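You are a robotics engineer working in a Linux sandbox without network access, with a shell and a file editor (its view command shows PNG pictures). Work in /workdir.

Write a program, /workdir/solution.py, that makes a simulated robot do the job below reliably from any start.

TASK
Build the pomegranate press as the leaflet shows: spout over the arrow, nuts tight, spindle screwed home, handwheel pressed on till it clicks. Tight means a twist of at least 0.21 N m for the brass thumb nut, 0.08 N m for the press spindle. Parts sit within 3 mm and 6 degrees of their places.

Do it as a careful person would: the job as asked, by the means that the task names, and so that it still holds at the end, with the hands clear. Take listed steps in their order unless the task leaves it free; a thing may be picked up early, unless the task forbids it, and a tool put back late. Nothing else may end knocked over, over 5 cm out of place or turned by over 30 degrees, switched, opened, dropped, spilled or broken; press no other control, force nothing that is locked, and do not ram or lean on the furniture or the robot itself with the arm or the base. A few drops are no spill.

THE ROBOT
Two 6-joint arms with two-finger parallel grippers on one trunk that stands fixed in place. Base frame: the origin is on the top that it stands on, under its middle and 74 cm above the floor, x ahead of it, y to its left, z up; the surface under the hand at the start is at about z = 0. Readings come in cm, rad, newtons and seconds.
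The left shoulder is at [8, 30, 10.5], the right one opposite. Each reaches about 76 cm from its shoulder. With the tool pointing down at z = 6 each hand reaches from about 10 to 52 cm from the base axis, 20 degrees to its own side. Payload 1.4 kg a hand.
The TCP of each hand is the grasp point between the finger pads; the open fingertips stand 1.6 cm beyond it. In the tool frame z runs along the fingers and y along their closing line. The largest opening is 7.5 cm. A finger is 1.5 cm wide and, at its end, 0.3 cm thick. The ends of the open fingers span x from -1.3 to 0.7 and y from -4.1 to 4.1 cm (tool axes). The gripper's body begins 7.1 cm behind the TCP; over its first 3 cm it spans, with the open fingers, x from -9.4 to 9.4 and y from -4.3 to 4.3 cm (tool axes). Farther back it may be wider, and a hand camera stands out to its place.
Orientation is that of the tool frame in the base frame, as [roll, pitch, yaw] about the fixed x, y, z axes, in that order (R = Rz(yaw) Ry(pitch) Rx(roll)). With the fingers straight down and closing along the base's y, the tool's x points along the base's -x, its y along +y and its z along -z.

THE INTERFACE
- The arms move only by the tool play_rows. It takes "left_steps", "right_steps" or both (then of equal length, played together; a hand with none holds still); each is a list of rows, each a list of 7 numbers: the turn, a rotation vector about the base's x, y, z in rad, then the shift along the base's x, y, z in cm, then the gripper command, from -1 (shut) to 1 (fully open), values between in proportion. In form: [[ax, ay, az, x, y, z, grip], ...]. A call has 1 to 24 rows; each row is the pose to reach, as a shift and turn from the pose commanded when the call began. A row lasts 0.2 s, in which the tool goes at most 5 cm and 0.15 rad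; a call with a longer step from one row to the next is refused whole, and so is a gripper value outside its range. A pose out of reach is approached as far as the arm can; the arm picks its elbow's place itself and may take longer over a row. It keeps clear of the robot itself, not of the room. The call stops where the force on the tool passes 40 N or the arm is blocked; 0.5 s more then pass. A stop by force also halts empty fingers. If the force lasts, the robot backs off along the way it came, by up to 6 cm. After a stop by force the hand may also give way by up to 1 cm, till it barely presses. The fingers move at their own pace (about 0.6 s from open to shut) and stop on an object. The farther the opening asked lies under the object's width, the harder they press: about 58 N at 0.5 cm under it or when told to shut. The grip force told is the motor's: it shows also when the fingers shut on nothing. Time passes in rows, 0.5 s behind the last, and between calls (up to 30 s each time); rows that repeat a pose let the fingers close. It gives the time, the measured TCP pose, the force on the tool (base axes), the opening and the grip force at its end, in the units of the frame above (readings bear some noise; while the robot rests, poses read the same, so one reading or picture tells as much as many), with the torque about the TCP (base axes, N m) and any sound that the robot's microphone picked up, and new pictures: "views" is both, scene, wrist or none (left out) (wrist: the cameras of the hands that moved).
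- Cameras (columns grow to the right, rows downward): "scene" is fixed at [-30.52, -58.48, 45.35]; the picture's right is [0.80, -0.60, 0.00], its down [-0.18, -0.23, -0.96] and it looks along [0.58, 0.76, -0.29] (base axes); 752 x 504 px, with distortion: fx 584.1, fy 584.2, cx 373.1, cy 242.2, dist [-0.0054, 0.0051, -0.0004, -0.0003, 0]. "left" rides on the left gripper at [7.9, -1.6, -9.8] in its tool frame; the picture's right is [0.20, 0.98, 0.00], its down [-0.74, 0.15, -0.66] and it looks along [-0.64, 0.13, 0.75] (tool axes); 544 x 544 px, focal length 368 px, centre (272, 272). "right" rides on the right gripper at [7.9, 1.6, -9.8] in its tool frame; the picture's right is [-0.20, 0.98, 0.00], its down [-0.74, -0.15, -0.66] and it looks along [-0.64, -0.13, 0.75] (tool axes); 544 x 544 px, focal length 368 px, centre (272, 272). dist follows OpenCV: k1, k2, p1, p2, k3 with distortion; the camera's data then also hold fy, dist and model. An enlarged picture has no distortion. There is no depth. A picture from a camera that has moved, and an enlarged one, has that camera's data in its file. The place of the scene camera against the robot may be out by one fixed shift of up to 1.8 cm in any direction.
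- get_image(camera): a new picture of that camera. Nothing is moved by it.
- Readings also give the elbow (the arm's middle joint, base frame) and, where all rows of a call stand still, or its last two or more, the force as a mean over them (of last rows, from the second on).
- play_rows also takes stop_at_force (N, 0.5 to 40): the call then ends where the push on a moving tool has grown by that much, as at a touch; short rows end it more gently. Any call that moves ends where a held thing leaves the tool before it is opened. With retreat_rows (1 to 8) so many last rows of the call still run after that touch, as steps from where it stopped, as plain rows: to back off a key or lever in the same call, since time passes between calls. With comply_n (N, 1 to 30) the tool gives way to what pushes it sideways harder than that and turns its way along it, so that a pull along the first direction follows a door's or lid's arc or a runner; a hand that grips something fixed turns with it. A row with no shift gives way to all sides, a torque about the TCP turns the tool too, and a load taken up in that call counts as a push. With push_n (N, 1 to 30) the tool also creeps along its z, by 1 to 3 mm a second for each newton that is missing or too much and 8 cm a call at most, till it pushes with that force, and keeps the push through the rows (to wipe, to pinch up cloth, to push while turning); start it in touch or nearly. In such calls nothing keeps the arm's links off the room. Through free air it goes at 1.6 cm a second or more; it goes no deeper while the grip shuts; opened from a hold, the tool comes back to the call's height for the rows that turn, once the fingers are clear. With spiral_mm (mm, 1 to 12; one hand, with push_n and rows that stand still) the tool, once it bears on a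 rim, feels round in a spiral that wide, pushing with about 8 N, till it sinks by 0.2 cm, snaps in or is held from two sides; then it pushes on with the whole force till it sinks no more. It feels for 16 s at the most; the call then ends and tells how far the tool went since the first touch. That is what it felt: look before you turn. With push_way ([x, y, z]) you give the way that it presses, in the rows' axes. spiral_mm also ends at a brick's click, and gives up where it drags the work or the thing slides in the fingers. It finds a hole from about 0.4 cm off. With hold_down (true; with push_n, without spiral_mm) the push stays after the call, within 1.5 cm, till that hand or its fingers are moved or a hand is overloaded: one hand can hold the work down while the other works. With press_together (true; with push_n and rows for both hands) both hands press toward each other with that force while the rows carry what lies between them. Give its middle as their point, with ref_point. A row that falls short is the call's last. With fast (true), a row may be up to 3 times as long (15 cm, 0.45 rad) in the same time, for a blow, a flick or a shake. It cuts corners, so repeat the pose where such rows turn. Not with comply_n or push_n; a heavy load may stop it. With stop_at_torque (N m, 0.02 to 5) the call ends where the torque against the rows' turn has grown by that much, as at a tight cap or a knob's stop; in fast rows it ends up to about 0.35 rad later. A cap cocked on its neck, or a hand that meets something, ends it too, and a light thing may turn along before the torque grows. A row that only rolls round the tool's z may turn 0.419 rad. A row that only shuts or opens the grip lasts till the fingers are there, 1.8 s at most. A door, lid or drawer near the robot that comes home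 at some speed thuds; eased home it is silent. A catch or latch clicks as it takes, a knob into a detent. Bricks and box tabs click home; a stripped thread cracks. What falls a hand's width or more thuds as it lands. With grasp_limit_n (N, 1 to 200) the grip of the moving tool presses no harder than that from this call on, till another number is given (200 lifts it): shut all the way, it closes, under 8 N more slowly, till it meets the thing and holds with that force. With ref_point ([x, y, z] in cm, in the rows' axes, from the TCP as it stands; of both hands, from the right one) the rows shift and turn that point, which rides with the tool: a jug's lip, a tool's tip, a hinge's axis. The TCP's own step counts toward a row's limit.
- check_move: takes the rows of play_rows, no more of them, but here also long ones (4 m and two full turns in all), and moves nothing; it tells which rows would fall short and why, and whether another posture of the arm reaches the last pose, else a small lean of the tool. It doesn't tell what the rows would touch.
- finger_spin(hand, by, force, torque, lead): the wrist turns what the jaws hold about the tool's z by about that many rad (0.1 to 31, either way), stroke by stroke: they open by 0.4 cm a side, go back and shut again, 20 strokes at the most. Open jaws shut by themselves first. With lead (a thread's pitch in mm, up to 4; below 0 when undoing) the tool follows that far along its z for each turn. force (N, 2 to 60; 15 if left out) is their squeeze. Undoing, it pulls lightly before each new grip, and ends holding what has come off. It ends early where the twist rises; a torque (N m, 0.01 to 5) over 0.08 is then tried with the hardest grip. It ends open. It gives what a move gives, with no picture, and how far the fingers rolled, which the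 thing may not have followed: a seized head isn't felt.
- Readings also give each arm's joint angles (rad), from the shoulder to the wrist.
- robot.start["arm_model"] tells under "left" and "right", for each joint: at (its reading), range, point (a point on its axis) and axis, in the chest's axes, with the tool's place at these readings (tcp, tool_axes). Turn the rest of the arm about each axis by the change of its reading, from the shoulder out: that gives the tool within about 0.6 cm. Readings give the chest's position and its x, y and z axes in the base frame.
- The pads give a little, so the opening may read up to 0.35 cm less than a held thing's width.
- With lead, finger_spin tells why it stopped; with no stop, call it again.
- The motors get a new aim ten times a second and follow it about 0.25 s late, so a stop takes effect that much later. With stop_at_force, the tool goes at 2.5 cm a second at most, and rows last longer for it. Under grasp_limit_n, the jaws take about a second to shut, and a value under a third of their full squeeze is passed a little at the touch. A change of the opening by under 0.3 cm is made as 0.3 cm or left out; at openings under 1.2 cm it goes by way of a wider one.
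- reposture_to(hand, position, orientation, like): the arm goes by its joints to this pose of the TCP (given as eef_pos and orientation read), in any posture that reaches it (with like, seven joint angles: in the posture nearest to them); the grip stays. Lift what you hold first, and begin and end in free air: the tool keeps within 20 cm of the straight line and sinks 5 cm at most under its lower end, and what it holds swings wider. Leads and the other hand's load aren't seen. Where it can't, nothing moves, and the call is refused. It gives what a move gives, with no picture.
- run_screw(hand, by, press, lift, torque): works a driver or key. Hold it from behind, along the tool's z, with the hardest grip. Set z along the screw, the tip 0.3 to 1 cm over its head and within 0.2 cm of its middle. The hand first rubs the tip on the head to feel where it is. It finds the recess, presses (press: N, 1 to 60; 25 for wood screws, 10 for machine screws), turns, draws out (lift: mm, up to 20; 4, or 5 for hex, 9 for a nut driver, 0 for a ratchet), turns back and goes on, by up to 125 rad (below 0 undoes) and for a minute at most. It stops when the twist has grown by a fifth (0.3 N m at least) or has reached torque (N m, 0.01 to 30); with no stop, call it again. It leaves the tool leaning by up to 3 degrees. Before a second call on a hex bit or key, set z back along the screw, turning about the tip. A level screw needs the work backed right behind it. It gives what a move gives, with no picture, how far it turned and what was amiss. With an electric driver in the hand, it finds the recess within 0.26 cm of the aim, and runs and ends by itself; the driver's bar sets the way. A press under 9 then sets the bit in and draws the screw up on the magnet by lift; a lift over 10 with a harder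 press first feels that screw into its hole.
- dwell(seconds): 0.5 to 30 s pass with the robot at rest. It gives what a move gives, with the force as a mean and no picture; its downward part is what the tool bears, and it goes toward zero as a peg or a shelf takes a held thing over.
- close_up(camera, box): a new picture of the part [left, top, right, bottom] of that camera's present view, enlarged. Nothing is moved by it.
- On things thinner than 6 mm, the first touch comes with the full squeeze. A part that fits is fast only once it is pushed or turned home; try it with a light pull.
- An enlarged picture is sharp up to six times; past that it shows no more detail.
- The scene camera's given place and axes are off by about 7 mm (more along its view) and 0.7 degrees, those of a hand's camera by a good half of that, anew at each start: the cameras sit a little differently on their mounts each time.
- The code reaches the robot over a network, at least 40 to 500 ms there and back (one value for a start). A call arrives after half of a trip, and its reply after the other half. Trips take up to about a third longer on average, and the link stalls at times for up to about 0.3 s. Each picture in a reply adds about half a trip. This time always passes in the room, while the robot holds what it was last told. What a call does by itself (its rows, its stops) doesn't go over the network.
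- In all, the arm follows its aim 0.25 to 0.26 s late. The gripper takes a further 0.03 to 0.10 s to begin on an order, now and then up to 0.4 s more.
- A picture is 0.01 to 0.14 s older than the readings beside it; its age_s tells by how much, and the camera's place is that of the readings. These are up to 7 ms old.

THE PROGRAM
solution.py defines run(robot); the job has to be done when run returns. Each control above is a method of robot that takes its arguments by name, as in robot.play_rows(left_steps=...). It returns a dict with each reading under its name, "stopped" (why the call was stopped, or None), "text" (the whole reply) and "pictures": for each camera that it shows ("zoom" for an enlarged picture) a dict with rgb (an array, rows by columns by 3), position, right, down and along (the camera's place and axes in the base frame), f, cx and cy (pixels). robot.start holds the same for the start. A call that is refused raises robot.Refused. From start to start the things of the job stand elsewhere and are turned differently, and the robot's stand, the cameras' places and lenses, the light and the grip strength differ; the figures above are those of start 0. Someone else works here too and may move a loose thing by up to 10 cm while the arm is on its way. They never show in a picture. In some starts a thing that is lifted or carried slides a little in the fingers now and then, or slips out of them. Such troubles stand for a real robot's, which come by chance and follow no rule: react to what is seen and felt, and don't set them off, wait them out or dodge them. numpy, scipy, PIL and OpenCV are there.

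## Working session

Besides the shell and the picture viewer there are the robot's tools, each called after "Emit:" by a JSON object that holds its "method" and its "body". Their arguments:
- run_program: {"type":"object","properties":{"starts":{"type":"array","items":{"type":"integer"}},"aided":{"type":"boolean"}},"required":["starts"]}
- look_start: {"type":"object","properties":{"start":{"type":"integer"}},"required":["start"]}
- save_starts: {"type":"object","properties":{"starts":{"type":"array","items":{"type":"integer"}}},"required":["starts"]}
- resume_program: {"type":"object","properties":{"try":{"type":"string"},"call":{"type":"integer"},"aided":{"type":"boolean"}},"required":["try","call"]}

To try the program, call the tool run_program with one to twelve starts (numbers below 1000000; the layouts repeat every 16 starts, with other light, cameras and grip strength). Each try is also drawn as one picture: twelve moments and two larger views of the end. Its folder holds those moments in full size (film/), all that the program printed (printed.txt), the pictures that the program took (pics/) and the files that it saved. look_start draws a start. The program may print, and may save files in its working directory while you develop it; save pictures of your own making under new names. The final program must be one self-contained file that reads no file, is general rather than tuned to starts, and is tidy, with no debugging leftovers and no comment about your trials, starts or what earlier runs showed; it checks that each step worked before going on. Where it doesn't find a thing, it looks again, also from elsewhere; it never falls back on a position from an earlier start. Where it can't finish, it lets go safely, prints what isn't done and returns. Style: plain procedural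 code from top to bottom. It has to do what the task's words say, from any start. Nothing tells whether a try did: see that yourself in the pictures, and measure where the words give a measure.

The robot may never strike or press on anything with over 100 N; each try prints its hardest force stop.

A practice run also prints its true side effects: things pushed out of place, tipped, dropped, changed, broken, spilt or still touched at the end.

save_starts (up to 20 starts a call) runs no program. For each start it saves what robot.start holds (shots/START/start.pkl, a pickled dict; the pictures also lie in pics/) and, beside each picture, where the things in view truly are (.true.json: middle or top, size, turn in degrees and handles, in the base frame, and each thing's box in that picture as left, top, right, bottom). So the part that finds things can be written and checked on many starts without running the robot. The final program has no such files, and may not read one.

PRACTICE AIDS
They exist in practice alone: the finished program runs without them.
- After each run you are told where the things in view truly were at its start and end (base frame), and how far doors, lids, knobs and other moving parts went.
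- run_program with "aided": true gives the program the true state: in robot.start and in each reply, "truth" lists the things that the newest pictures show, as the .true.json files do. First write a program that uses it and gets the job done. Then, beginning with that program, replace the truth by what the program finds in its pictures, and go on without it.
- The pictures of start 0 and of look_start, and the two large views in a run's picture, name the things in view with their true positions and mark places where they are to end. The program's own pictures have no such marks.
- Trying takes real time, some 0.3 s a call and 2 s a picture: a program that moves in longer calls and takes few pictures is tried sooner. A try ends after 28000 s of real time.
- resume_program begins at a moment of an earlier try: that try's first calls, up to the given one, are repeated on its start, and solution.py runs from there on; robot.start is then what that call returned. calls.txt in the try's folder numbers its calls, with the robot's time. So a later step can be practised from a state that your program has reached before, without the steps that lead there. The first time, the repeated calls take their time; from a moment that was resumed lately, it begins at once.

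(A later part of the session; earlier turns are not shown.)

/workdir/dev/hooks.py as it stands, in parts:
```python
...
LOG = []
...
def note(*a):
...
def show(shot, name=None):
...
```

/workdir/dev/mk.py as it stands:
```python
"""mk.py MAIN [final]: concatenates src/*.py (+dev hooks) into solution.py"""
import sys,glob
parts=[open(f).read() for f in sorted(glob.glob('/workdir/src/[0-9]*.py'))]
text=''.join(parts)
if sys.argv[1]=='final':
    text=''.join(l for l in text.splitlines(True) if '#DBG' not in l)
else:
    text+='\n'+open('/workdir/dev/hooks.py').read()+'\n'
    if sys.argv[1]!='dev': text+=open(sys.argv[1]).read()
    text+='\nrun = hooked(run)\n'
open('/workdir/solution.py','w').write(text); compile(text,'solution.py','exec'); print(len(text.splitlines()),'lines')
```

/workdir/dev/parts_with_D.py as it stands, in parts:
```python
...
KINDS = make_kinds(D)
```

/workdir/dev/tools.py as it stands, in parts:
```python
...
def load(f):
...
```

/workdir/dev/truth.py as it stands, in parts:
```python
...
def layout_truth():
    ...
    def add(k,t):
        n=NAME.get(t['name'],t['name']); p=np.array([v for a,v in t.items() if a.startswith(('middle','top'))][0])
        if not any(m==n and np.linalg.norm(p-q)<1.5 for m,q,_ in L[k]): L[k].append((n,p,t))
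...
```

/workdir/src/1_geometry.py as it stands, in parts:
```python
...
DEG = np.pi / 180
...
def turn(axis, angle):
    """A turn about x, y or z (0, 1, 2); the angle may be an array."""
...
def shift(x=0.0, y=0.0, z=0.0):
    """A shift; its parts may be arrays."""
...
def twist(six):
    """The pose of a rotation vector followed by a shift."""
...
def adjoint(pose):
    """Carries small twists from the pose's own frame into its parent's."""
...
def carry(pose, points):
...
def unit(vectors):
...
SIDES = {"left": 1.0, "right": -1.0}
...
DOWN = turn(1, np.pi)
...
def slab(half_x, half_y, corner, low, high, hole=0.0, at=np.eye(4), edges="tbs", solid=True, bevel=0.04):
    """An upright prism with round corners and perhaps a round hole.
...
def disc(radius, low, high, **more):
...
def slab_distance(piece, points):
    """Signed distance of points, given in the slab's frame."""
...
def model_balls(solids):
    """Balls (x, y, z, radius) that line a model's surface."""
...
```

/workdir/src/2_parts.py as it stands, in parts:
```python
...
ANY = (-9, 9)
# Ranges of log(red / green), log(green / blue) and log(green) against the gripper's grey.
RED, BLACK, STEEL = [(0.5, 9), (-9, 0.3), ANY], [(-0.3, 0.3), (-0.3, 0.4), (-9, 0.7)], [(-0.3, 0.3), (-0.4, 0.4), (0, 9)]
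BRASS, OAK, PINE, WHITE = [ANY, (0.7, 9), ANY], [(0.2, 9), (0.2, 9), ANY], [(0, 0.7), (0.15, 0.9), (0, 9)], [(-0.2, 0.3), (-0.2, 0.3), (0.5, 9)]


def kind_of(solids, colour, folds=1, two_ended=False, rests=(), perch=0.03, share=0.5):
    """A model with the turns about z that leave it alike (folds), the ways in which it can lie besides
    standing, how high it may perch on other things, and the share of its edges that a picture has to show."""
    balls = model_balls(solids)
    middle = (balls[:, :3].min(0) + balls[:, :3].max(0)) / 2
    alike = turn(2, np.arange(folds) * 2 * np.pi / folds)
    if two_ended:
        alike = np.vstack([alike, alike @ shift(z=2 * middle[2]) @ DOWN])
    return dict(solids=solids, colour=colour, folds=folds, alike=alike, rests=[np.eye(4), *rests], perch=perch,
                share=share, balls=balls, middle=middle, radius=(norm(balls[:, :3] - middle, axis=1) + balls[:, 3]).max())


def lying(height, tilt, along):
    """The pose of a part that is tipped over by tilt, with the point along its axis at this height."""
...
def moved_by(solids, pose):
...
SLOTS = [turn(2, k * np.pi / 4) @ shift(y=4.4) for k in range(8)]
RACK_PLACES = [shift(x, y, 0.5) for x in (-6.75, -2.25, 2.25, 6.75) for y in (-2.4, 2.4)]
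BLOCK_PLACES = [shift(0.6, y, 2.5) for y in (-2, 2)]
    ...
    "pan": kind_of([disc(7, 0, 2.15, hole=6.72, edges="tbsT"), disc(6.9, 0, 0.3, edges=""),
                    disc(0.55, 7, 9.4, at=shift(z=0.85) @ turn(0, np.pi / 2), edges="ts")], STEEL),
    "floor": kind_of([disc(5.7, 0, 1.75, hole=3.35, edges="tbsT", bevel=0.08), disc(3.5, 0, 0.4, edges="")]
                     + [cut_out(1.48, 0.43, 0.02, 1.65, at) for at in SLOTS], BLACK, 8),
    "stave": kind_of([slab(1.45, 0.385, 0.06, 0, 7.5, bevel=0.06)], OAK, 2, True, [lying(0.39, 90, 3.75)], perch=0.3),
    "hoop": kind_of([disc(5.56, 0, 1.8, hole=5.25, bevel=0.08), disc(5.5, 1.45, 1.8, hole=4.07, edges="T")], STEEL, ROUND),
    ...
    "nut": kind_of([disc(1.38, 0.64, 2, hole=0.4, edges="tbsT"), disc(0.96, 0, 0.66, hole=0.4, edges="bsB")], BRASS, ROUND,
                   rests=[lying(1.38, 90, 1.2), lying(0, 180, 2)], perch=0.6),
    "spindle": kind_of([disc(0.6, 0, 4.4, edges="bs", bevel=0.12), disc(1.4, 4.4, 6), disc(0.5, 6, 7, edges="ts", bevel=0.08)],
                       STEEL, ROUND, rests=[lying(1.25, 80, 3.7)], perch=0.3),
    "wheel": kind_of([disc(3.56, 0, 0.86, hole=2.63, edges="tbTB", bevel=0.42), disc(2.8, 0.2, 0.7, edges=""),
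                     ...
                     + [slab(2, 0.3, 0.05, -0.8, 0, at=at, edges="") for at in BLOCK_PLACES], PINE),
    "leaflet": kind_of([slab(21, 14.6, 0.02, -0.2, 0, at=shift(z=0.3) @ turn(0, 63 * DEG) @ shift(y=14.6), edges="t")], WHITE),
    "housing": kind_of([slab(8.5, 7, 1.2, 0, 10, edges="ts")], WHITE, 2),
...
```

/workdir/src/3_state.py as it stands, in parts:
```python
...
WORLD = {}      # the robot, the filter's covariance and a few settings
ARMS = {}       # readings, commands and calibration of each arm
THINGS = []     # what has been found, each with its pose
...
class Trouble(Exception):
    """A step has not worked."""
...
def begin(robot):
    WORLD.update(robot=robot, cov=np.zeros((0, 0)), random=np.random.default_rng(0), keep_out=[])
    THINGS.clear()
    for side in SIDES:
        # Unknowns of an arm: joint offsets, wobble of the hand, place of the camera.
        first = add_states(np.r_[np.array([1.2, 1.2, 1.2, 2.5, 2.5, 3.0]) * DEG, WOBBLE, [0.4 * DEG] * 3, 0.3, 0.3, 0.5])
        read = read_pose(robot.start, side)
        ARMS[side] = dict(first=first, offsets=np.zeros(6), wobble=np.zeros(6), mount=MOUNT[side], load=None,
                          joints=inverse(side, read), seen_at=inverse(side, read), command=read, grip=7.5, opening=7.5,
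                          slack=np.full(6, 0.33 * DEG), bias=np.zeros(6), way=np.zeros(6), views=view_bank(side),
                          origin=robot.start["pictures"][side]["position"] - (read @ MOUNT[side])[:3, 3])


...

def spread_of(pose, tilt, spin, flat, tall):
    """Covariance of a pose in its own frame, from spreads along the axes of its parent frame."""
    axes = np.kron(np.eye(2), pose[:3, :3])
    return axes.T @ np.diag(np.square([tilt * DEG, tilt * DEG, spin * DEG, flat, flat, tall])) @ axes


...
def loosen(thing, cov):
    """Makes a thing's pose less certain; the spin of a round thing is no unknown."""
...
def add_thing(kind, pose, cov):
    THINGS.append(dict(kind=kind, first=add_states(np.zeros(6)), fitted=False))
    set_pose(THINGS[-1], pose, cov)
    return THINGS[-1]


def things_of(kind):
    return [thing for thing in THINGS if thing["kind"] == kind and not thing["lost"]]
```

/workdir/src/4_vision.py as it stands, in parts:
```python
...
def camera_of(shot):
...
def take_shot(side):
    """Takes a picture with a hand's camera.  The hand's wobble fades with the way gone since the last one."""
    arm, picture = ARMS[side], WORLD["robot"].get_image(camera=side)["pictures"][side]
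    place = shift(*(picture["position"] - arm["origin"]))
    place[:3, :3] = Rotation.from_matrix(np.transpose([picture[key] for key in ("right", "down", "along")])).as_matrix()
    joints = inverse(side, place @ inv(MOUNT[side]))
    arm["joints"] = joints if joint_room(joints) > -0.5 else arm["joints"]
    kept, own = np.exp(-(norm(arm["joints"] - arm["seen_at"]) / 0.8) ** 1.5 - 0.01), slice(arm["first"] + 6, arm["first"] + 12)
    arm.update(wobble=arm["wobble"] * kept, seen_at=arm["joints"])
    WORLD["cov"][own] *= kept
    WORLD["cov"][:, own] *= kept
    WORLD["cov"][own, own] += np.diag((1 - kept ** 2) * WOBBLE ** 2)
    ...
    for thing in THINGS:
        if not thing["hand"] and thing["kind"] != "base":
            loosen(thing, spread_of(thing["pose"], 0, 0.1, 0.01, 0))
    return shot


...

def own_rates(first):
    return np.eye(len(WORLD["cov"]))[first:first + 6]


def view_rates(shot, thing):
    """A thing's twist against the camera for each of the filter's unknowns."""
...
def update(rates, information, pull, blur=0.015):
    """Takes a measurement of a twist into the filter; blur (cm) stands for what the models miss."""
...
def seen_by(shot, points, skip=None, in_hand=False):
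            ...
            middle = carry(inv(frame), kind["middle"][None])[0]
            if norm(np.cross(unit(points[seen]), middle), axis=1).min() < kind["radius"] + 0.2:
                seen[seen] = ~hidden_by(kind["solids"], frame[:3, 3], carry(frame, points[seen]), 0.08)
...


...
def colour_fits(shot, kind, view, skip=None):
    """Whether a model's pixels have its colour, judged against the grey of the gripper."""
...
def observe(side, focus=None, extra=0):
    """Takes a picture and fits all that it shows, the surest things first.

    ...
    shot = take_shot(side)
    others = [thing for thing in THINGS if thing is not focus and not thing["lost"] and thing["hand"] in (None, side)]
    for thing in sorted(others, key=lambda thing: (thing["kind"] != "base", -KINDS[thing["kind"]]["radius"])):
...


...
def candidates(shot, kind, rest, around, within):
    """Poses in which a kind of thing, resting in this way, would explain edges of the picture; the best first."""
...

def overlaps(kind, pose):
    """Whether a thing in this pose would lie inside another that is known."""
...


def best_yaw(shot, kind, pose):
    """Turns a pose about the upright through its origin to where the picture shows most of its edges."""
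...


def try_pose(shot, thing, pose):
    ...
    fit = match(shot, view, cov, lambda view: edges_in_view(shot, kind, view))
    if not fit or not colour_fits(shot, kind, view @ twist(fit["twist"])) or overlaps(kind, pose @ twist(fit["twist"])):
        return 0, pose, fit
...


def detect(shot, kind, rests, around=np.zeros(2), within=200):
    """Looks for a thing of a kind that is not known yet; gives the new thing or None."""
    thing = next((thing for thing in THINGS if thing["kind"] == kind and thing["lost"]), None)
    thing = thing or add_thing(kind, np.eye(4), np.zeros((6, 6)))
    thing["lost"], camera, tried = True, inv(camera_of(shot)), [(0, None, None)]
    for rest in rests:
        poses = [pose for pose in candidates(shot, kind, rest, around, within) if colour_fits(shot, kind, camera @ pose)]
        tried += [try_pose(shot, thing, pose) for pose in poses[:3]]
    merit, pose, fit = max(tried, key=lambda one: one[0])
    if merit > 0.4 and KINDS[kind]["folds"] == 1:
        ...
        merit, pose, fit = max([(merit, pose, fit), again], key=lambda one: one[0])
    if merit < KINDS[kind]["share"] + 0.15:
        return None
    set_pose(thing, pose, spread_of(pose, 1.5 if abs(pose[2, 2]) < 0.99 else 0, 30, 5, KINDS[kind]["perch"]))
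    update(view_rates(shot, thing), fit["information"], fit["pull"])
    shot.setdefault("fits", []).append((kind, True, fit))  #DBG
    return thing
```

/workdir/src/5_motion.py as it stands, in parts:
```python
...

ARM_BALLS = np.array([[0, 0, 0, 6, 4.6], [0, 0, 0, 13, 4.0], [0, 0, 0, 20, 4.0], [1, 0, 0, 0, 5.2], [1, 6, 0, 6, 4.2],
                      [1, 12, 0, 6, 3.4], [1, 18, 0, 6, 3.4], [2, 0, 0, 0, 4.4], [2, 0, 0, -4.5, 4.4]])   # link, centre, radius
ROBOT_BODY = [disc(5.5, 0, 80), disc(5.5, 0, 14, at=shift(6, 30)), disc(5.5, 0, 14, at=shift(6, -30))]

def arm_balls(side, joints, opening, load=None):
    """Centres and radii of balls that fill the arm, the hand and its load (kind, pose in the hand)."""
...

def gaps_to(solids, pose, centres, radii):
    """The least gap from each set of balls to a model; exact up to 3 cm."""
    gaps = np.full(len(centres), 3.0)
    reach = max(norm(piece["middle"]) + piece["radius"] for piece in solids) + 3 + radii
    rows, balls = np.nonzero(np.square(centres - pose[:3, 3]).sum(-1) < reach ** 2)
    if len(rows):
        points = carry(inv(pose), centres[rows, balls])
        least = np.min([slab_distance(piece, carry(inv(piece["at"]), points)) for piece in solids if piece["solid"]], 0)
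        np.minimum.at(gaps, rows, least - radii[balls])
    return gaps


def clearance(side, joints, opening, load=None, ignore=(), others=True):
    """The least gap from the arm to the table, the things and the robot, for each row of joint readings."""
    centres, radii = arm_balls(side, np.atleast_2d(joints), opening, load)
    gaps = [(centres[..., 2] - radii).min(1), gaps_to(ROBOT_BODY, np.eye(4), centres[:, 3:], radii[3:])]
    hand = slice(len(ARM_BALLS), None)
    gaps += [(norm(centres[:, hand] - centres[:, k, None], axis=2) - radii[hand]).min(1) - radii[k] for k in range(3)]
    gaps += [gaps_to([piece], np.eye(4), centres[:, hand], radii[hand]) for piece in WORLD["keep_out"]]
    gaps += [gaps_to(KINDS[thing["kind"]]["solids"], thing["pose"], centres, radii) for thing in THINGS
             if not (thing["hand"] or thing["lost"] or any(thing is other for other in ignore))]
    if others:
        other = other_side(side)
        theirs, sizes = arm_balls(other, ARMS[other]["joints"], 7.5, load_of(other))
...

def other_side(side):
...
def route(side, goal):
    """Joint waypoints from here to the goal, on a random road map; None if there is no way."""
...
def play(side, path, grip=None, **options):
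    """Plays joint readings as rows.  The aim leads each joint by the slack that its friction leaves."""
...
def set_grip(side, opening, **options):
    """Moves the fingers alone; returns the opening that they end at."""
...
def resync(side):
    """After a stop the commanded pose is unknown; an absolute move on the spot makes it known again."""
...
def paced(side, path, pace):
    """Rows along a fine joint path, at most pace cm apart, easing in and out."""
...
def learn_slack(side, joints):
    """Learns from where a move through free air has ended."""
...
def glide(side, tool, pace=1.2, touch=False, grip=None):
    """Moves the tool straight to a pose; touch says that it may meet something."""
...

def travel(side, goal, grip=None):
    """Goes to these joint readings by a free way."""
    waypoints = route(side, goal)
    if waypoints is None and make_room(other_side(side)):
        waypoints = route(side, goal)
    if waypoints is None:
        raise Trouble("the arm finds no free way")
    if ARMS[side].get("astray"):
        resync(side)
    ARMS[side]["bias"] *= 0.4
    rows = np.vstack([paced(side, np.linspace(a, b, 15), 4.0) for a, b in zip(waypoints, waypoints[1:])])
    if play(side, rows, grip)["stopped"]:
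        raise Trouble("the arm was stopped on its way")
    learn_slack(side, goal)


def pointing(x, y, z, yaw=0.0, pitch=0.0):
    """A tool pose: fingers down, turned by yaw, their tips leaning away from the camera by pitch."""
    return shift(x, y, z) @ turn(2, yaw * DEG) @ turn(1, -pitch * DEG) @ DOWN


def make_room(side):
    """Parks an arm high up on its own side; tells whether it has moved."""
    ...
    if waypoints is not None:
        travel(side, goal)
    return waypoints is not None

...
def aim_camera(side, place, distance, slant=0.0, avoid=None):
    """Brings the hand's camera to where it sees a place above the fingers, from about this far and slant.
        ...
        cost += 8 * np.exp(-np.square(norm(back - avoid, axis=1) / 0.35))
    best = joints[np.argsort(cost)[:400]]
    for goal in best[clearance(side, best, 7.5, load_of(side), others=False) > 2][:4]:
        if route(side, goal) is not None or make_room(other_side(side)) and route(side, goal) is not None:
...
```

```bash
cd /workdir && sed -i "s/a.startswith(('middle','top'))/a.startswith(('middle','top','centre'))/" dev/truth.py; python dev/truth.py; cat > tmp/c.py <<'EOF'
import pickle,glob,numpy as np
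np.set_printoptions(precision=2,suppress=True,linewidth=200)
exec(open('/workdir/dev/replay.py').read())
L=pickle.load(open('/workdir/dev/layouts.pkl','rb')); S={}
for f in sorted(glob.glob('/workdir/tmp/v/*/c.pkl')):
    k=int(f.split('start')[1].split('/')[0])%16; C,T=pickle.load(open(f,'rb'))
    for i,kind,pose,merit,share,count,col in C:
        n=kind.split()[-1]; mid=carry(pose,KINDS[kind]['middle'][None])[0]
        tr=[p for m,p,_ in L[k] if m==n]
        if n=='rack': tr=[np.mean([p for m,p,_ in L[k] if m=='stave'],0)]
        if n=='block': tr=[np.mean([p for m,p,_ in L[k] if m=='washer'],0)]
        if n=='base': tr=[np.array({2:(30,8),9:(30,8),10:(30,8),8:(24.6,53.5)}.get(k,(30,28)))]
        ok=any(norm(p[:2]-mid[:2])<(4 if k==8 else 2.5) for p in tr) if tr else None
        S.setdefault(n,[]).append((ok,merit,share,count,col,k,mid))
for n,R in S.items():
    if n in('leaflet','housing'): continue
    t=[r for r in R if r[0] and r[1]>0.5]
    if t: print(n,len(t),'merit',np.sort([r[1] for r in t]),'col',np.min([r[4] for r in t],0),np.max([r[4] for r in t],0))
    for r in sorted([r for r in R if not r[0] and r[1]>0.58],key=lambda r:-r[1])[:14]: print('    ',r[0],'L',r[5],r[6],'%.2f %.2f %d'%r[1:4],r[4])
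EOF
python tmp/c.py
```

```text
{'name': 'juice pan', 'centre': [11.7, 54.2, 1.1], 'size': [14.0, 16.4, 2.2], 'yaw': -34.0, 'tilt': 0, 'foot_top_z': [0.0, 2.2]}
0 nut [14.5, 3.8, 1.0]; nut [46.9, 5.2, 1.0]
1 nut [25.5, -13.0, 1.0]; spindle [55.7, 0.0, 1.2]; wheel [56.7, 60.9, 1.2]; nut [17.2, 15.7, 1.0]
2 nut [47.7, -17.4, 1.0]
3 nut [30.8, -12.5, 1.0]
4 nut [59.1, 1.3, 1.0]
5 nut [45.9, 22.6, 1.0]; nut [17.8, -10.9, 1.0]; spindle [27.3, -6.8, 1.2]
6 nut [41.6, 5.6, 1.0]; nut [45.4, 12.1, 2.8]
7 nut [17.6, -5.4, 1.0]; nut [51.8, -11.0, 2.8]
8 nut [36.0, 54.7, 1.0]; nut [34.5, 12.5, 1.0]; spindle [52.3, 19.4, 1.2]; wheel [55.1, 86.5, 1.2]
9 nut [39.8, 4.6, 1.3]; nut [43.2, -5.2, 1.0]
10 nut [12.9, -14.4, 1.0]; nut [15.7, -23.0, 1.0]
11 nut [48.4, 9.4, 1.0]
12 nut [16.4, 6.3, 1.0]
13 nut [42.8, -4.3, 2.8]
14 nut [52.3, 2.2, 1.0]; nut [43.9, 17.5, 1.0]
15 nut [46.9, 15.0, 1.0]; nut [13.5, 2.7, 1.0]
base 26 merit [0.6  0.6  0.63 0.69 0.69 0.7  0.7  0.73 0.74 0.78 0.78 0.78 0.78 0.79 0.8  0.8  0.81 0.81 0.84 0.85 0.85 0.86 0.87 0.9  0.93 0.96] col [ 0.64 -0.09 -0.42] [0.84 0.01 0.28]
rack 23 merit [0.58 0.62 0.76 0.77 0.77 0.77 0.78 0.79 0.79 0.79 0.8  0.81 0.81 0.83 0.83 0.84 0.85 0.85 0.85 0.87 0.88 0.88 0.88] col [0.17 0.29 0.01] [0.32 0.45 0.38]
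     False L 0 [24.66  8.25  4.12] 0.78 0.79 337 [0.24 0.35 0.45]
     False L 5 [20.14  1.01  4.3 ] 0.73 0.74 333 [0.24 0.36 0.25]
     False L 14 [21.07 -0.89  4.13] 0.68 0.70 236 [0.3  0.41 0.13]
     False L 12 [25.7   8.62  3.99] 0.68 0.69 333 [0.24 0.35 0.36]
     False L 9 [ 20.66 -13.06   4.22] 0.61 0.63 323 [0.27 0.28 0.25]
     False L 9 [ 20.64 -22.05   4.15] 0.59 0.64 252 [0.27 0.29 0.16]
bar 23 merit [0.73 0.83 0.87 0.87 0.91 0.91 0.91 0.92 0.93 0.94 0.94 0.94 0.94 0.95 0.95 0.95 0.95 0.96 0.96 0.96 0.97 0.97 0.98] col [ 0.94 -0.1  -0.42] [ 1.06 -0.04 -0.02]
     False L 5 [39.09 35.61 -0.09] 0.59 0.63 100 [ 0.95 -0.05 -0.21]
     False L 6 [42.29 37.15  0.79] 0.59 0.61 101 [ 0.87 -0.04 -0.11]
pan 33 merit [0.51 0.51 0.52 0.54 0.55 0.55 0.55 0.55 0.59 0.61 0.63 0.65 0.66 0.7  0.71 0.72 0.74 0.74 0.74 0.74 0.74 0.76 0.77 0.77 0.8  0.81 0.84 0.86 0.88 0.89 0.92 0.96 0.98] col [-0.23 -0.07  0.08] [0.   0.02 0.79]
     False L 7 [11.14 51.81  0.94] 0.76 0.87 87 [-0.12 -0.02  0.52]
     False L 5 [29.78 47.95  1.51] 0.71 0.83 82 [-0.05 -0.03  0.27]
floor 43 merit [0.83 0.85 0.86 0.86 0.86 0.86 0.87 0.87 0.88 0.89 0.89 0.89 0.9  0.9  0.9  0.9  0.9  0.9  0.9  0.91 0.91 0.91 0.92 0.92 0.92 0.92 0.92 0.92 0.92 0.93 0.93 0.93 0.93 0.93 0.94 0.94 0.94 0.94 0.94
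 0.95 0.95 0.96 0.97] col [-0.07 -0.09 -0.48] [ 0.01 -0.    0.03]
hoop 37 merit [0.66 0.67 0.67 0.68 0.69 0.69 0.69 0.7  0.7  0.71 0.72 0.72 0.72 0.72 0.73 0.73 0.73 0.73 0.74 0.74 0.74 0.75 0.75 0.75 0.76 0.76 0.77 0.77 0.77 0.77 0.79 0.79 0.8  0.8  0.81 0.82 0.82] col [-0.07 -0.08  0.6 ] [0.   0.03 1.01]
block 34 merit [0.55 0.59 0.67 0.68 0.69 0.7  0.7  0.71 0.71 0.72 0.75 0.77 0.79 0.81 0.81 0.82 0.82 0.82 0.83 0.83 0.84 0.84 0.85 0.86 0.87 0.87 0.87 0.87 0.89 0.89 0.89 0.9  0.91 0.91] col [0.04 0.2  0.5 ] [0.15 0.3  1.14]
     False L 11 [24.32  0.47  1.64] 0.59 0.61 116 [0.22 0.35 0.47]
     False L 9 [38.86 43.99  1.66] 0.59 0.89 31 [0.21 0.3  0.52]
     False L 11 [24.31  0.52  1.62] 0.58 0.60 116 [0.22 0.35 0.44]
plunger 20 merit [0.53 0.53 0.57 0.65 0.66 0.67 0.76 0.77 0.78 0.8  0.81 0.82 0.83 0.83 0.84 0.85 0.88 0.9  0.91 0.92] col [0.12 0.25 0.49] [0.18 0.35 1.11]
     False L 10 [43.9  44.43  3.52] 0.87 0.91 79 [0.16 0.32 0.91]
     False L 13 [44.04 65.34  4.17] 0.61 0.88 24 [0.15 0.28 0.74]
wheel 2 merit [0.87 0.9 ] col [-0.   -0.03 -0.42] [ 0.   -0.03 -0.32]
     None L 2 [59.04 39.27  1.08] 0.97 1.00 59 [-0.   -0.   -0.01]
     None L 6 [57.39 62.41  1.07] 0.94 0.97 66 [-0.03 -0.06 -0.44]
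     None L 12 [53.46 62.52  1.03] 0.94 0.97 65 [-0.04 -0.03 -0.3 ]
     None L 7 [54.03 57.11  1.09] 0.93 0.96 63 [-0.03 -0.02 -0.28]
     None L 15 [52.19 55.59  1.06] 0.93 0.97 59 [-0.   -0.03 -0.25]
     None L 14 [56.51 63.18  1.01] 0.93 0.96 66 [-0.03 -0.03 -0.09]
     None L 11 [58.59 56.3   1.1 ] 0.92 0.95 66 [-0.02 -0.03 -0.29]
     None L 10 [62.25 34.95  1.1 ] 0.89 0.93 65 [ 0.   -0.01 -0.33]
     None L 0 [51.14 64.45  1.09] 0.88 0.91 66 [-0.03 -0.02  0.  ]
     None L 10 [62.25 34.95  1.11] 0.87 0.92 65 [ 0.   -0.01 -0.33]
     None L 10 [62.25 34.96  1.11] 0.87 0.93 65 [ 0.   -0.01 -0.33]
     None L 5 [64.8  60.48  0.93] 0.86 0.90 67 [-0.03 -0.04 -0.42]
     None L 3 [60.52 56.99  1.03] 0.84 0.88 67 [-0.01 -0.01 -0.31]
     None L 13 [56.11 59.97  1.18] 0.78 0.82 66 [-0.04 -0.04 -0.21]
nut 74 merit [0.57 0.59 0.59 0.62 0.62 0.63 0.63 0.64 0.66 0.66 0.68 0.68 0.69 0.71 0.71 0.72 0.73 0.75 0.75 0.75 0.76 0.76 0.76 0.77 0.78 0.78 0.79 0.8  0.81 0.81 0.83 0.83 0.85 0.87 0.87 0.88 0.89 0.9  0.9
 0.91 0.91 0.91 0.92 0.92 0.92 0.92 0.92 0.93 0.93 0.93 0.93 0.93 0.93 0.93 0.93 0.94 0.94 0.94 0.94 0.94 0.94 0.94 0.94 0.95 0.95 0.95 0.96 0.96 0.96 0.96 0.96 0.97 0.97 0.97] col [0.1  0.93 0.15] [0.28 1.22 1.29]
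     False L 2 [43.3  -2.73  0.4 ] 0.97 1.00 74 [0.26 1.06 0.52]
     False L 11 [11.58  8.63  0.11] 0.94 0.96 83 [0.38 1.11 0.53]
     False L 11 [11.59  8.59  0.09] 0.94 0.96 83 [0.38 1.11 0.53]
     False L 12 [53.63  3.99 -0.15] 0.93 0.96 77 [0.21 1.02 0.46]
     False L 2 [43.31 -2.48  0.7 ] 0.92 0.97 72 [0.26 1.06 0.53]
     False L 11 [11.86  8.77  0.41] 0.90 0.96 83 [0.38 1.24 0.53]
     False L 3 [52.13 -4.42 -0.53] 0.89 0.93 80 [0.22 1.   0.53]
     False L 11 [11.82  8.79  0.4 ] 0.89 0.95 83 [0.38 1.24 0.53]
     False L 12 [53.48  4.19  0.2 ] 0.88 0.96 77 [0.21 1.02 0.46]
     False L 11 [11.88  8.78  0.43] 0.87 0.95 83 [0.38 1.24 0.53]
     False L 11 [11.83  8.79  0.41] 0.87 0.95 83 [0.38 1.24 0.53]
     False L 13 [46.12 18.54 -0.19] 0.86 0.89 75 [0.29 1.12 0.25]
     False L 3 [52.16 -4.43  0.52] 0.84 0.88 85 [0.2  1.   0.52]
     False L 3 [51.91 -4.04 -0.02] 0.81 0.89 80 [0.22 1.   0.53]
spindle 3 merit [0.59 0.77 0.79] col [-0.06 -0.03  0.6 ] [-0.02  0.01  0.85]
     None L 14 [ 19.49 -13.39   0.93] 0.86 0.93 39 [-0.08 -0.03  0.88]
     None L 6 [61.99 -6.1   0.94] 0.76 0.82 41 [-0.02 -0.06  0.51]
     None L 13 [51.68 -6.2   1.12] 0.76 0.80 54 [0.01 0.   0.37]
     None L 7 [ 16.99 -13.08   1.06] 0.75 0.79 53 [0.01 0.04 0.77]
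     None L 15 [ 19.39 -12.9    1.39] 0.72 0.93 26 [-0.01  0.    0.34]
     None L 11 [73.92 44.24  1.25] 0.71 0.75 48 [0.02 0.18 0.47]
     None L 12 [58.27 31.83  1.32] 0.70 0.75 52 [0.1  0.07 0.18]
     False L 8 [53.71 59.76  1.3 ] 0.69 0.73 53 [0.24 0.12 0.07]
     None L 12 [58.35 31.83  1.26] 0.68 0.75 52 [0.1  0.07 0.18]
     None L 9 [58.3  -9.96  1.32] 0.68 0.72 52 [0.06 0.05 0.19]
     None L 0 [59.17 -1.29  1.  ] 0.66 0.70 52 [-0.01  0.02  1.16]
     None L 6 [74.04 44.26  1.17] 0.65 0.69 50 [-0.09  0.1   0.49]
     None L 9 [64.74 -8.87  1.19] 0.63 0.67 52 [0.02 0.08 0.66]
     None L 6 [61.91 -6.39  1.1 ] 0.63 0.68 53 [-0.    0.01  0.51]
```

```bash
cd /workdir && python - <<'EOF'
s=open('src/2_parts.py').read()
i=s.index('ANY = '); j=s.index('def kind_of')
s=s[:i]+'''# Ranges of log(red / green), log(green / blue) and log(green) against the gripper's grey.
RED, BLACK = [(0.45, 1.5), (-0.3, 0.2), (-1.0, 0.7)], [(-0.17, 0.15), (-0.2, 0.15), (-1.1, 0.35)]
STEEL, BRASS = [(-0.35, 0.17), (-0.2, 0.15), (-0.1, 1.8)], [(0.0, 0.6), (0.75, 1.7), (-0.4, 1.8)]
OAK, PINE = [(0.1, 0.65), (0.18, 0.72), (-0.6, 0.9)], [(-0.02, 0.28), (0.1, 0.45), (0.15, 1.6)]


'''+s[j:]
s=s.replace('''                    disc(0.55, 7, 9.4, at=shift(z=0.85) @ turn(0, np.pi / 2), edges="ts")], STEEL),''','''                    disc(0.55, 7, 9.4, at=shift(z=0.85) @ turn(0, np.pi / 2), edges="ts")]
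                   + [slab(0.4, 0.35, 0.05, 0, 1.4, at=at @ shift(y=1.9), edges="") for at in SLOTS[1::2]], STEEL),''')
i=s.index('    "leaflet"')
s=s[:i]+'''    # Seen from the base: the leaflet behind it, the wall, and the other kit's housing and leaflet.
    "room": kind_of([slab(24, 15, 0.1, -3, 0, at=shift(y=21) @ turn(0, 63 * DEG) @ shift(y=15), edges=""),
                     slab(22, 15, 0.1, -3, 0, at=shift(64, 21) @ turn(0, 63 * DEG) @ shift(y=15), edges=""),
                     slab(110, 3, 0.1, 0, 70, at=shift(10, 42), edges=""),
                     slab(8, 10, 1.2, 0, 10.5, at=shift(51, 13.5), edges="")], None),
}
for holder, part, places, colour in (("rack", "stave", RACK_PLACES, OAK), ("block", "washer", BLOCK_PLACES, PINE)):
    KINDS["full " + holder] = kind_of(KINDS[holder]["solids"] + [piece for place in places for piece in moved_by(
        KINDS[part]["solids"], place)], colour, KINDS[holder]["folds"])


def pinches(places, width, pitches, depths, free=35):
    """Ways to grip a part: rows of tool pose in the part's frame, width between the pads, and cost.

    At each place the pads close along y.  The tool is pitched about that line, at little cost up to free
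    degrees, and the place lies depth beyond the TCP.
    """
    return [(place @ turn(1, -pitch * DEG) @ DOWN @ shift(0.35 - 0.3 * depth, 0, -depth), width,
             0.25 * (pitch / free) ** 2 + 1.2 * (depth - depths[0]) + cost)
            for place, cost in places for pitch in pitches for depth in depths]


def round_the_wall(radius, height, angles):
    return [(turn(2, angle * DEG) @ shift(0, radius, height) @ turn(2, flip), 0) for angle in angles for flip in (0, np.pi)]


SLIGHT, STEEP, ALL_ROUND = range(-30, 31, 10), range(-40, 71, 10), range(-150, 151, 10)
GRASPS = {
    "pan": pinches(round_the_wall(6.86, 1.5, range(0, 360, 15)), 0.35, range(-45, 46, 15), (0.6, 0.9), 20),
    "floor": pinches(round_the_wall(4.5, 1.25, (0, 22.5)), 2.45, range(-40, 41, 10), (0.9, 1.15), 20),
    "stave": pinches([(shift(z=6.8), 0)], 0.77, STEEP, (0.5, 0.8, 1.1), 25)
             + pinches([(shift(z=6.5) @ turn(2, np.pi / 2), 1.5)], 2.9, ALL_ROUND, (0.8, 1.3), 70),
    "hoop": pinches(round_the_wall(4.78, 1.55, (0,)), 1.6, range(-40, 41, 10), (0.3, 0.6), 20),
    "plunger": pinches([(shift(z=z), 0) for z in (7.2, 6.2, 5.2)], 2.2, range(-110, 111, 10), (0.3, 0.8)),
    "bar": pinches([(shift(x, 0, 0.95), (x / 2.5) ** 2) for x in range(-6, 7)], 3.4, range(-60, 61, 10), (0.65, 0.9), 50),
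    "washer": pinches([(shift(z=0.125), 0)], 2.4, STEEP, (1.0, 1.2, 1.35)),
    "nut": pinches([(shift(z=1.35), 0)], 2.76, ALL_ROUND, (0.6, 0.9), 50),
    "spindle": pinches([(shift(z=5.2), 0)], 2.8, ALL_ROUND, (0.5, 0.9), 50),
    "wheel": pinches([(shift(z=1.75), 0)], 2.4, STEEP, (0.85, 1.05, 1.25)),
}
'''
s=s.replace('    balls = model_balls(solids)\n','    balls = model_balls(solids) if colour else np.zeros((1, 4))\n')
s=s.replace('rests=[lying(1.38, 90, 1.2), lying(0, 180, 2)], perch=0.6','rests=[lying(1.38, 90, 1.2), lying(0, 180, 2)], perch=0.1')
s=s.replace('rests=[lying(1.25, 80, 3.7)], perch=0.3','rests=[lying(1.2, 80, 3.7)], perch=0.1').replace('[lying(0.39, 90, 3.75)], perch=0.3','[lying(0.39, 90, 3.75)], perch=0.1')
open('src/2_parts.py','w').write(s)

s=open('src/3_state.py').read()
s=s.replace('''def things_of(kind):''','''def tie(thing, pose, rates, hand=None):
    """Gives a thing a pose whose error follows the filter's other unknowns at these rates."""
    own, shared = slice(thing["first"], thing["first"] + 6), rates @ WORLD["cov"]
    shared[:, own] = shared @ rates.T
    WORLD["cov"][own], WORLD["cov"][:, own] = shared, shared.T
    thing.update(pose=pose, hand=hand)


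def attach(anchor, kind, offset, spreads):
    """Adds a thing that lies at this offset from another, give or take the spreads."""
    thing = add_thing(kind, np.eye(4), np.zeros((6, 6)))
    tie(thing, anchor["pose"] @ offset, adjoint(inv(offset)) @ own_rates(anchor["first"]))
    loosen(thing, spread_of(thing["pose"], *spreads))
    return thing


def own_rates(first):
    return np.eye(len(WORLD["cov"]))[first:first + 6]


def things_of(kind):''')
s=s.replace('fitted=False','placed=False')
s=s.replace('keep_out=[])','keep_out=[], spots=[], decoys=[])')
open('src/3_state.py','w').write(s)

s=open('src/4_vision.py').read()
s=s.replace('''def own_rates(first):
    return np.eye(len(WORLD["cov"]))[first:first + 6]


''','')
s=s.replace('''if not thing["hand"] and thing["kind"] != "base":
            loosen''','''if not thing["hand"] and thing["kind"] not in ("base", "room"):
            loosen''')
s=s.replace('''if norm(np.cross(unit(points[seen]), middle), axis=1).min() < kind["radius"] + 0.2:''','''if other["kind"] == "room" or norm(np.cross(unit(points[seen]), middle), axis=1).min() < kind["radius"] + 0.2:''')
s=s.replace('''others = [thing for thing in THINGS if thing is not focus and not thing["lost"] and thing["hand"] in (None, side)]''','''others = [thing for thing in THINGS if thing is not focus and not thing["lost"] and thing["kind"] != "room"
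              and thing["hand"] in (None, side)]''')
i=s.index('def overlaps'); j=s.index('def best_yaw')
s=s[:i]+'''def could_lie(kind, pose):
    """Whether a thing in this pose would rest on something, and not inside the robot or a known thing."""
    balls = KINDS[kind]["balls"]
    centres = carry(pose, balls[:, :3])[:, None]
    gaps = np.min([gaps_to(solids, at, centres, np.zeros(1)) for solids, at in obstacles()], 0)
    return (gaps < 0).mean() < 0.15 and (np.minimum(gaps, centres[:, 0, 2]) - balls[:, 3]).min() < 0.45


'''+s[j:]
s=s.replace('or overlaps(kind, pose @ twist(fit["twist"])):','or not could_lie(kind, pose @ twist(fit["twist"])):')
s=s.replace('''        poses = [pose for pose in candidates(shot, kind, rest, around, within) if colour_fits(shot, kind, camera @ pose)]
''','''        poses = [pose for pose in candidates(shot, kind, rest, around, within) if colour_fits(shot, kind, camera @ pose)
                 and not any(name == kind and norm(place - middle_of(kind, pose)) < 2.5 for name, place in WORLD["decoys"])]
''')
s=s.replace('poses[:3]]','poses[:4]]')
s=s.replace('''def detect(shot, kind, rests, around=np.zeros(2), within=200):
    """Looks for a thing of a kind that is not known yet; gives the new thing or None."""
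    thing = next((thing for thing in THINGS if thing["kind"] == kind and thing["lost"]), None)
    thing = thing or add_thing(kind, np.eye(4), np.zeros((6, 6)))
    thing["lost"], camera, tried = True, inv(camera_of(shot)), [(0, None, None)]
''','''def detect(shot, thing, rests, around=np.zeros(2), within=200):
    """Looks for a lost thing in a picture; tells whether it is found."""
    kind, camera, tried = thing["kind"], inv(camera_of(shot)), [(0, None, None)]
''')
s=s.replace('''    if merit < KINDS[kind]["share"] + 0.15:
        return None
''','''    note("detect", kind, merit, pose is not None and pose[:3, 3]) if merit > 0.5 else None  #DBG
    if merit < KINDS[kind]["share"] + 0.13:
        return False
''').replace('''    shot.setdefault("fits", []).append((kind, True, fit))  #DBG
    return thing''','''    shot.setdefault("fits", []).append((kind, True, fit))  #DBG
    show(shot)  #DBG
    return True''')
open('src/4_vision.py','w').write(s)

s=open('src/3_state.py').read()
s=s.replace('''def spread_of(''','''def middle_of(kind, pose):
    return carry(pose, KINDS[kind]["middle"][None])[0]


def spread_of(''')
s+='''

def obstacles(ignore=()):
    """The solids and poses of the robot's body and of all known things that stand about."""
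    return [(ROBOT_BODY, np.eye(4))] + [(KINDS[thing["kind"]]["solids"], thing["pose"]) for thing in THINGS
                                        if not (thing["hand"] or thing["lost"] or any(thing is other for other in ignore))]
'''
open('src/3_state.py','w').write(s)

s=open('src/5_motion.py').read()
i=s.index('def gaps_to'); j=s.index('    if others:\n')
s=s[:i]+'''def gaps_to(solids, pose, centres, radii):
    """The least gap from each set of balls to a model; exact up to 3 cm."""
    gaps = np.full(len(centres), 3.0)
    pieces = [piece for piece in solids if piece["solid"]]
    reach = max(norm(piece["middle"]) + piece["radius"] for piece in pieces) + 3 + radii
    rows, balls = np.nonzero(np.square(centres - pose[:3, 3]).sum(-1) < reach ** 2)
    for piece in pieces if len(rows) else ():
        points = carry(inv(pose @ piece["at"]), centres[rows, balls])
        near = (np.abs(points[:, :2]) - piece["half"]).max(1) < 3 + radii[balls]
        np.minimum.at(gaps, rows[near], slab_distance(piece, points[near]) - radii[balls[near]])
    return gaps


def clearance(side, joints, opening, load=None, ignore=(), others=True):
    """The least gap from the arm to the table, the things and the robot, for each row of joint readings."""
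    centres, radii = arm_balls(side, np.atleast_2d(joints), opening, load)
    hand = slice(len(ARM_BALLS), None)
    gaps = [(centres[..., 2] - radii).min(1)]
    gaps += [(norm(centres[:, hand] - centres[:, k, None], axis=2) - radii[hand]).min(1) - radii[k] for k in range(3)]
    gaps += [gaps_to([piece], np.eye(4), centres[:, hand], radii[hand]) for piece in WORLD["keep_out"]]
    gaps += [gaps_to(solids, pose, centres[:, 1:], radii[1:]) for solids, pose in obstacles(ignore)]
'''+s[j:]
s=s.replace('''ROBOT_BODY = [disc(5.5, 0, 80), disc(5.5, 0, 14, at=shift(6, 30)), disc(5.5, 0, 14, at=shift(6, -30))]''','''ROBOT_BODY = [disc(5.5, 0, 80)] + [disc(5.5, 0, 11, at=shift(6, 30 * sign)) for sign in SIDES.values()]''')
s=s.replace('[0, 0, 0, 6, 4.6], [0, 0, 0, 13, 4.0]','[0, 0, 0, 5, 4.6], [0, 0, 0, 13, 4.0]')
i=s.index('def travel'); j=s.index('def pointing')
s=s[:i]+'''def travel(side, goal, grip=None):
    """Goes to these joint readings by a free way; the fingers narrow at its start or widen at its end."""
    arm = ARMS[side]
    if arm.get("astray"):
        resync(side)
    if grip is not None and grip < arm["grip"] - 0.3:
        set_grip(side, grip)
    waypoints = route(side, goal)
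    if waypoints is None and make_room(other_side(side)):
        waypoints = route(side, goal)
    if waypoints is None:
        raise Trouble("the arm finds no free way")
    arm["bias"] *= 0.4
    rows = np.vstack([paced(side, np.linspace(a, b, 15), 4.0) for a, b in zip(waypoints, waypoints[1:])])
    if play(side, rows)["stopped"]:
        raise Trouble("the arm was stopped on its way")
    learn_slack(side, goal)
    if grip is not None and abs(grip - arm["grip"]) > 0.3:
        set_grip(side, grip)


'''+s[j:]
s=s.replace('''            travel(side, goal)
            return True''','''            travel(side, goal, 7.5)
            return True''')
s=s.replace('''    best = joints[np.argsort(cost)[:400]]
''','''    best = joints[[index for index in np.argsort(cost)[:400] if cost[index] < 16]]
    if not len(best):
        return False
''')
open('src/5_motion.py','w').write(s)
EOF
cat > src/6_survey.py <<'EOF'


# ---------------------------------------------------------------- the survey

PARTS = ["full rack", "bar", "pan", "floor", "hoop", "full block", "plunger", "wheel", "nut", "nut", "spindle"]


def look_at(place, distance, slant=0.0, avoid=None):
    """Takes a picture of a place with the better placed hand; None if neither gets a view."""
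    for side in sorted(SIDES, key=lambda side: norm(place[:2] - [6, 30 * SIDES[side]]) - 14 * SIDES[side]):
        if aim_camera(side, place, distance, slant, avoid):
            return observe(side)
    return None


def rests_of(kind, dropped=False):
    """The ways in which a kind of thing may lie, on the table or on top of other things."""
    rests = KINDS[kind]["rests"][kind == "spindle":]
    heights = (0, 1.75, 4.0, 4.3, 6.05) if dropped else (0, 1.75) if kind in ("nut", "spindle") else (0,)
    return [shift(z=height) @ rest for height in heights for rest in rests]


def inspect(thing, within=4.0, rests=None):
    """Finds a thing afresh from near by, about where it was thought to be; tells whether it is there."""
    kind, avoid = thing["kind"], None
    place, shape = middle_of(kind, thing["pose"]), moved_by(KINDS[kind]["solids"], thing["pose"])
    distance = max(23 + 1.2 * KINDS[kind]["radius"], 15 + 2 * within)
    thing["lost"], WORLD["keep_out"] = True, WORLD["keep_out"] + shape
    try:
        for slant in (10, 25, 0):
            shot = look_at(place, distance, slant, avoid)
            if shot and detect(shot, thing, rests or rests_of(kind), place, within):
                return True
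            avoid = unit(camera_of(shot)[:3, 3] - place) if shot else None
    finally:
        del WORLD["keep_out"][-len(shape):]
    return False


def search(things, places, distance, slant=0.0, dropped=False):
    """Looks at one place after another till all the lost things are found; a find counts after a second look."""
    for place in places:
        if not any(thing["lost"] for thing in things):
            break
        shot = look_at(np.r_[place[:2], 0.0], distance, slant)
        found = [thing for thing in things if shot and thing["lost"] and detect(shot, thing, rests_of(thing["kind"], dropped))]
        for thing in found:
            place = middle_of(thing["kind"], thing["pose"])
            if not inspect(thing, rests=rests_of(thing["kind"], dropped)):
                WORLD["decoys"].append((thing["kind"], place))
    return not any(thing["lost"] for thing in things)


def missing(kind):
    thing = add_thing(kind, np.eye(4), np.zeros((6, 6)))
    thing["lost"] = True
    return thing


def round_the_base(across, ahead):
    """Places on the table in rows before and behind the base, as one winding way."""
    places = [(x, y, 0) for k, y in enumerate(ahead) for x in across[::1 - 2 * (k % 2)]]
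    return [place for place in carry(things_of("base")[0]["pose"], np.array(places, float))
            if min(norm(place[:2] - [6, 30 * sign]) for sign in SIDES.values()) > 10]


def find_base():
    """Finds the base and turns its frame so that -y is its front, where the arrow is."""
    base = missing("base")
    WORLD["keep_out"] = [slab(45, 130, 1, -5, 20, at=shift(50)), slab(10, 130, 1, -5, 30, at=shift(68))]
    if not search([base], [(x, y) for x in (35, 22, 48) for y in (25, 5, 50, -15, -40)], 44):
        raise Trouble("the base of the press is not to be found")
    if base["pose"][0, 1] < 0:
        tie(base, base["pose"] @ turn(2, np.pi), adjoint(turn(2, np.pi)) @ own_rates(base["first"]))
    attach(base, "room", np.eye(4), (0, 0, 0, 0))
    WORLD["keep_out"] = [slab(45, 130, 1, -5, 10, at=shift(50))]
    return base


def survey():
    """Lifts the hands and finds all the parts."""
    for side, sign in SIDES.items():
        take_shot(side)
        glide(side, pointing(36, 29.5 * sign, 29, 0, 32), 3.0)
        resync(side)
    make_room("right")
    base = find_base()
    parts = [missing(kind) for kind in PARTS]
    search(parts, round_the_base((22, -26), (16,)) + round_the_base((-24, 26), (-10,)), 42)
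    for ahead, slant in (((24, 8, -12), 0), ((30, 16, 2, -14), 20)):
        search(parts, round_the_base((38, 24, 8, -10, -24, -38), ahead), 32, slant)
    for holder, part, places, spreads in (("rack", "stave", RACK_PLACES, (1, 1, 0.06, 0.03)),
                                          ("block", "washer", BLOCK_PLACES, (0.5, 0, 0.1, 0.03))):
        for thing in things_of("full " + holder):
            thing["kind"] = holder
            for place in places:
                attach(thing, part, place, spreads)
    WORLD["keep_out"] = []
    return base
EOF
cat > dev/e6.py <<'EOF'
def dump(name='state.pkl'):
    pickle.dump(dict(THINGS=THINGS, ARMS={s:{k:v for k,v in a.items() if k!='views'} for s,a in ARMS.items()}, WORLD={k:v for k,v in WORLD.items() if k!='robot'}), open(name,'wb'))
def run(robot):
    begin(robot)
    try: survey()
    finally:
        dump()
        print('; '.join('%s%s %.1f %.1f %.1f a%.0f%s'%('LOST ' if t['lost'] else '',t['kind'],*middle_of(t['kind'],t['pose']),np.degrees(np.arctan2(t['pose'][1,0],t['pose'][0,0])),' L' if t['pose'][2,2]<0.9 else '') for t in THINGS if t['kind'] not in('stave','washer','room')), 'pics', sum(e['name']=='get_image' for e in LOG), WORLD['decoys'])
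EOF
python dev/mk.py dev/e6.py
```

```text
1280 lines
```

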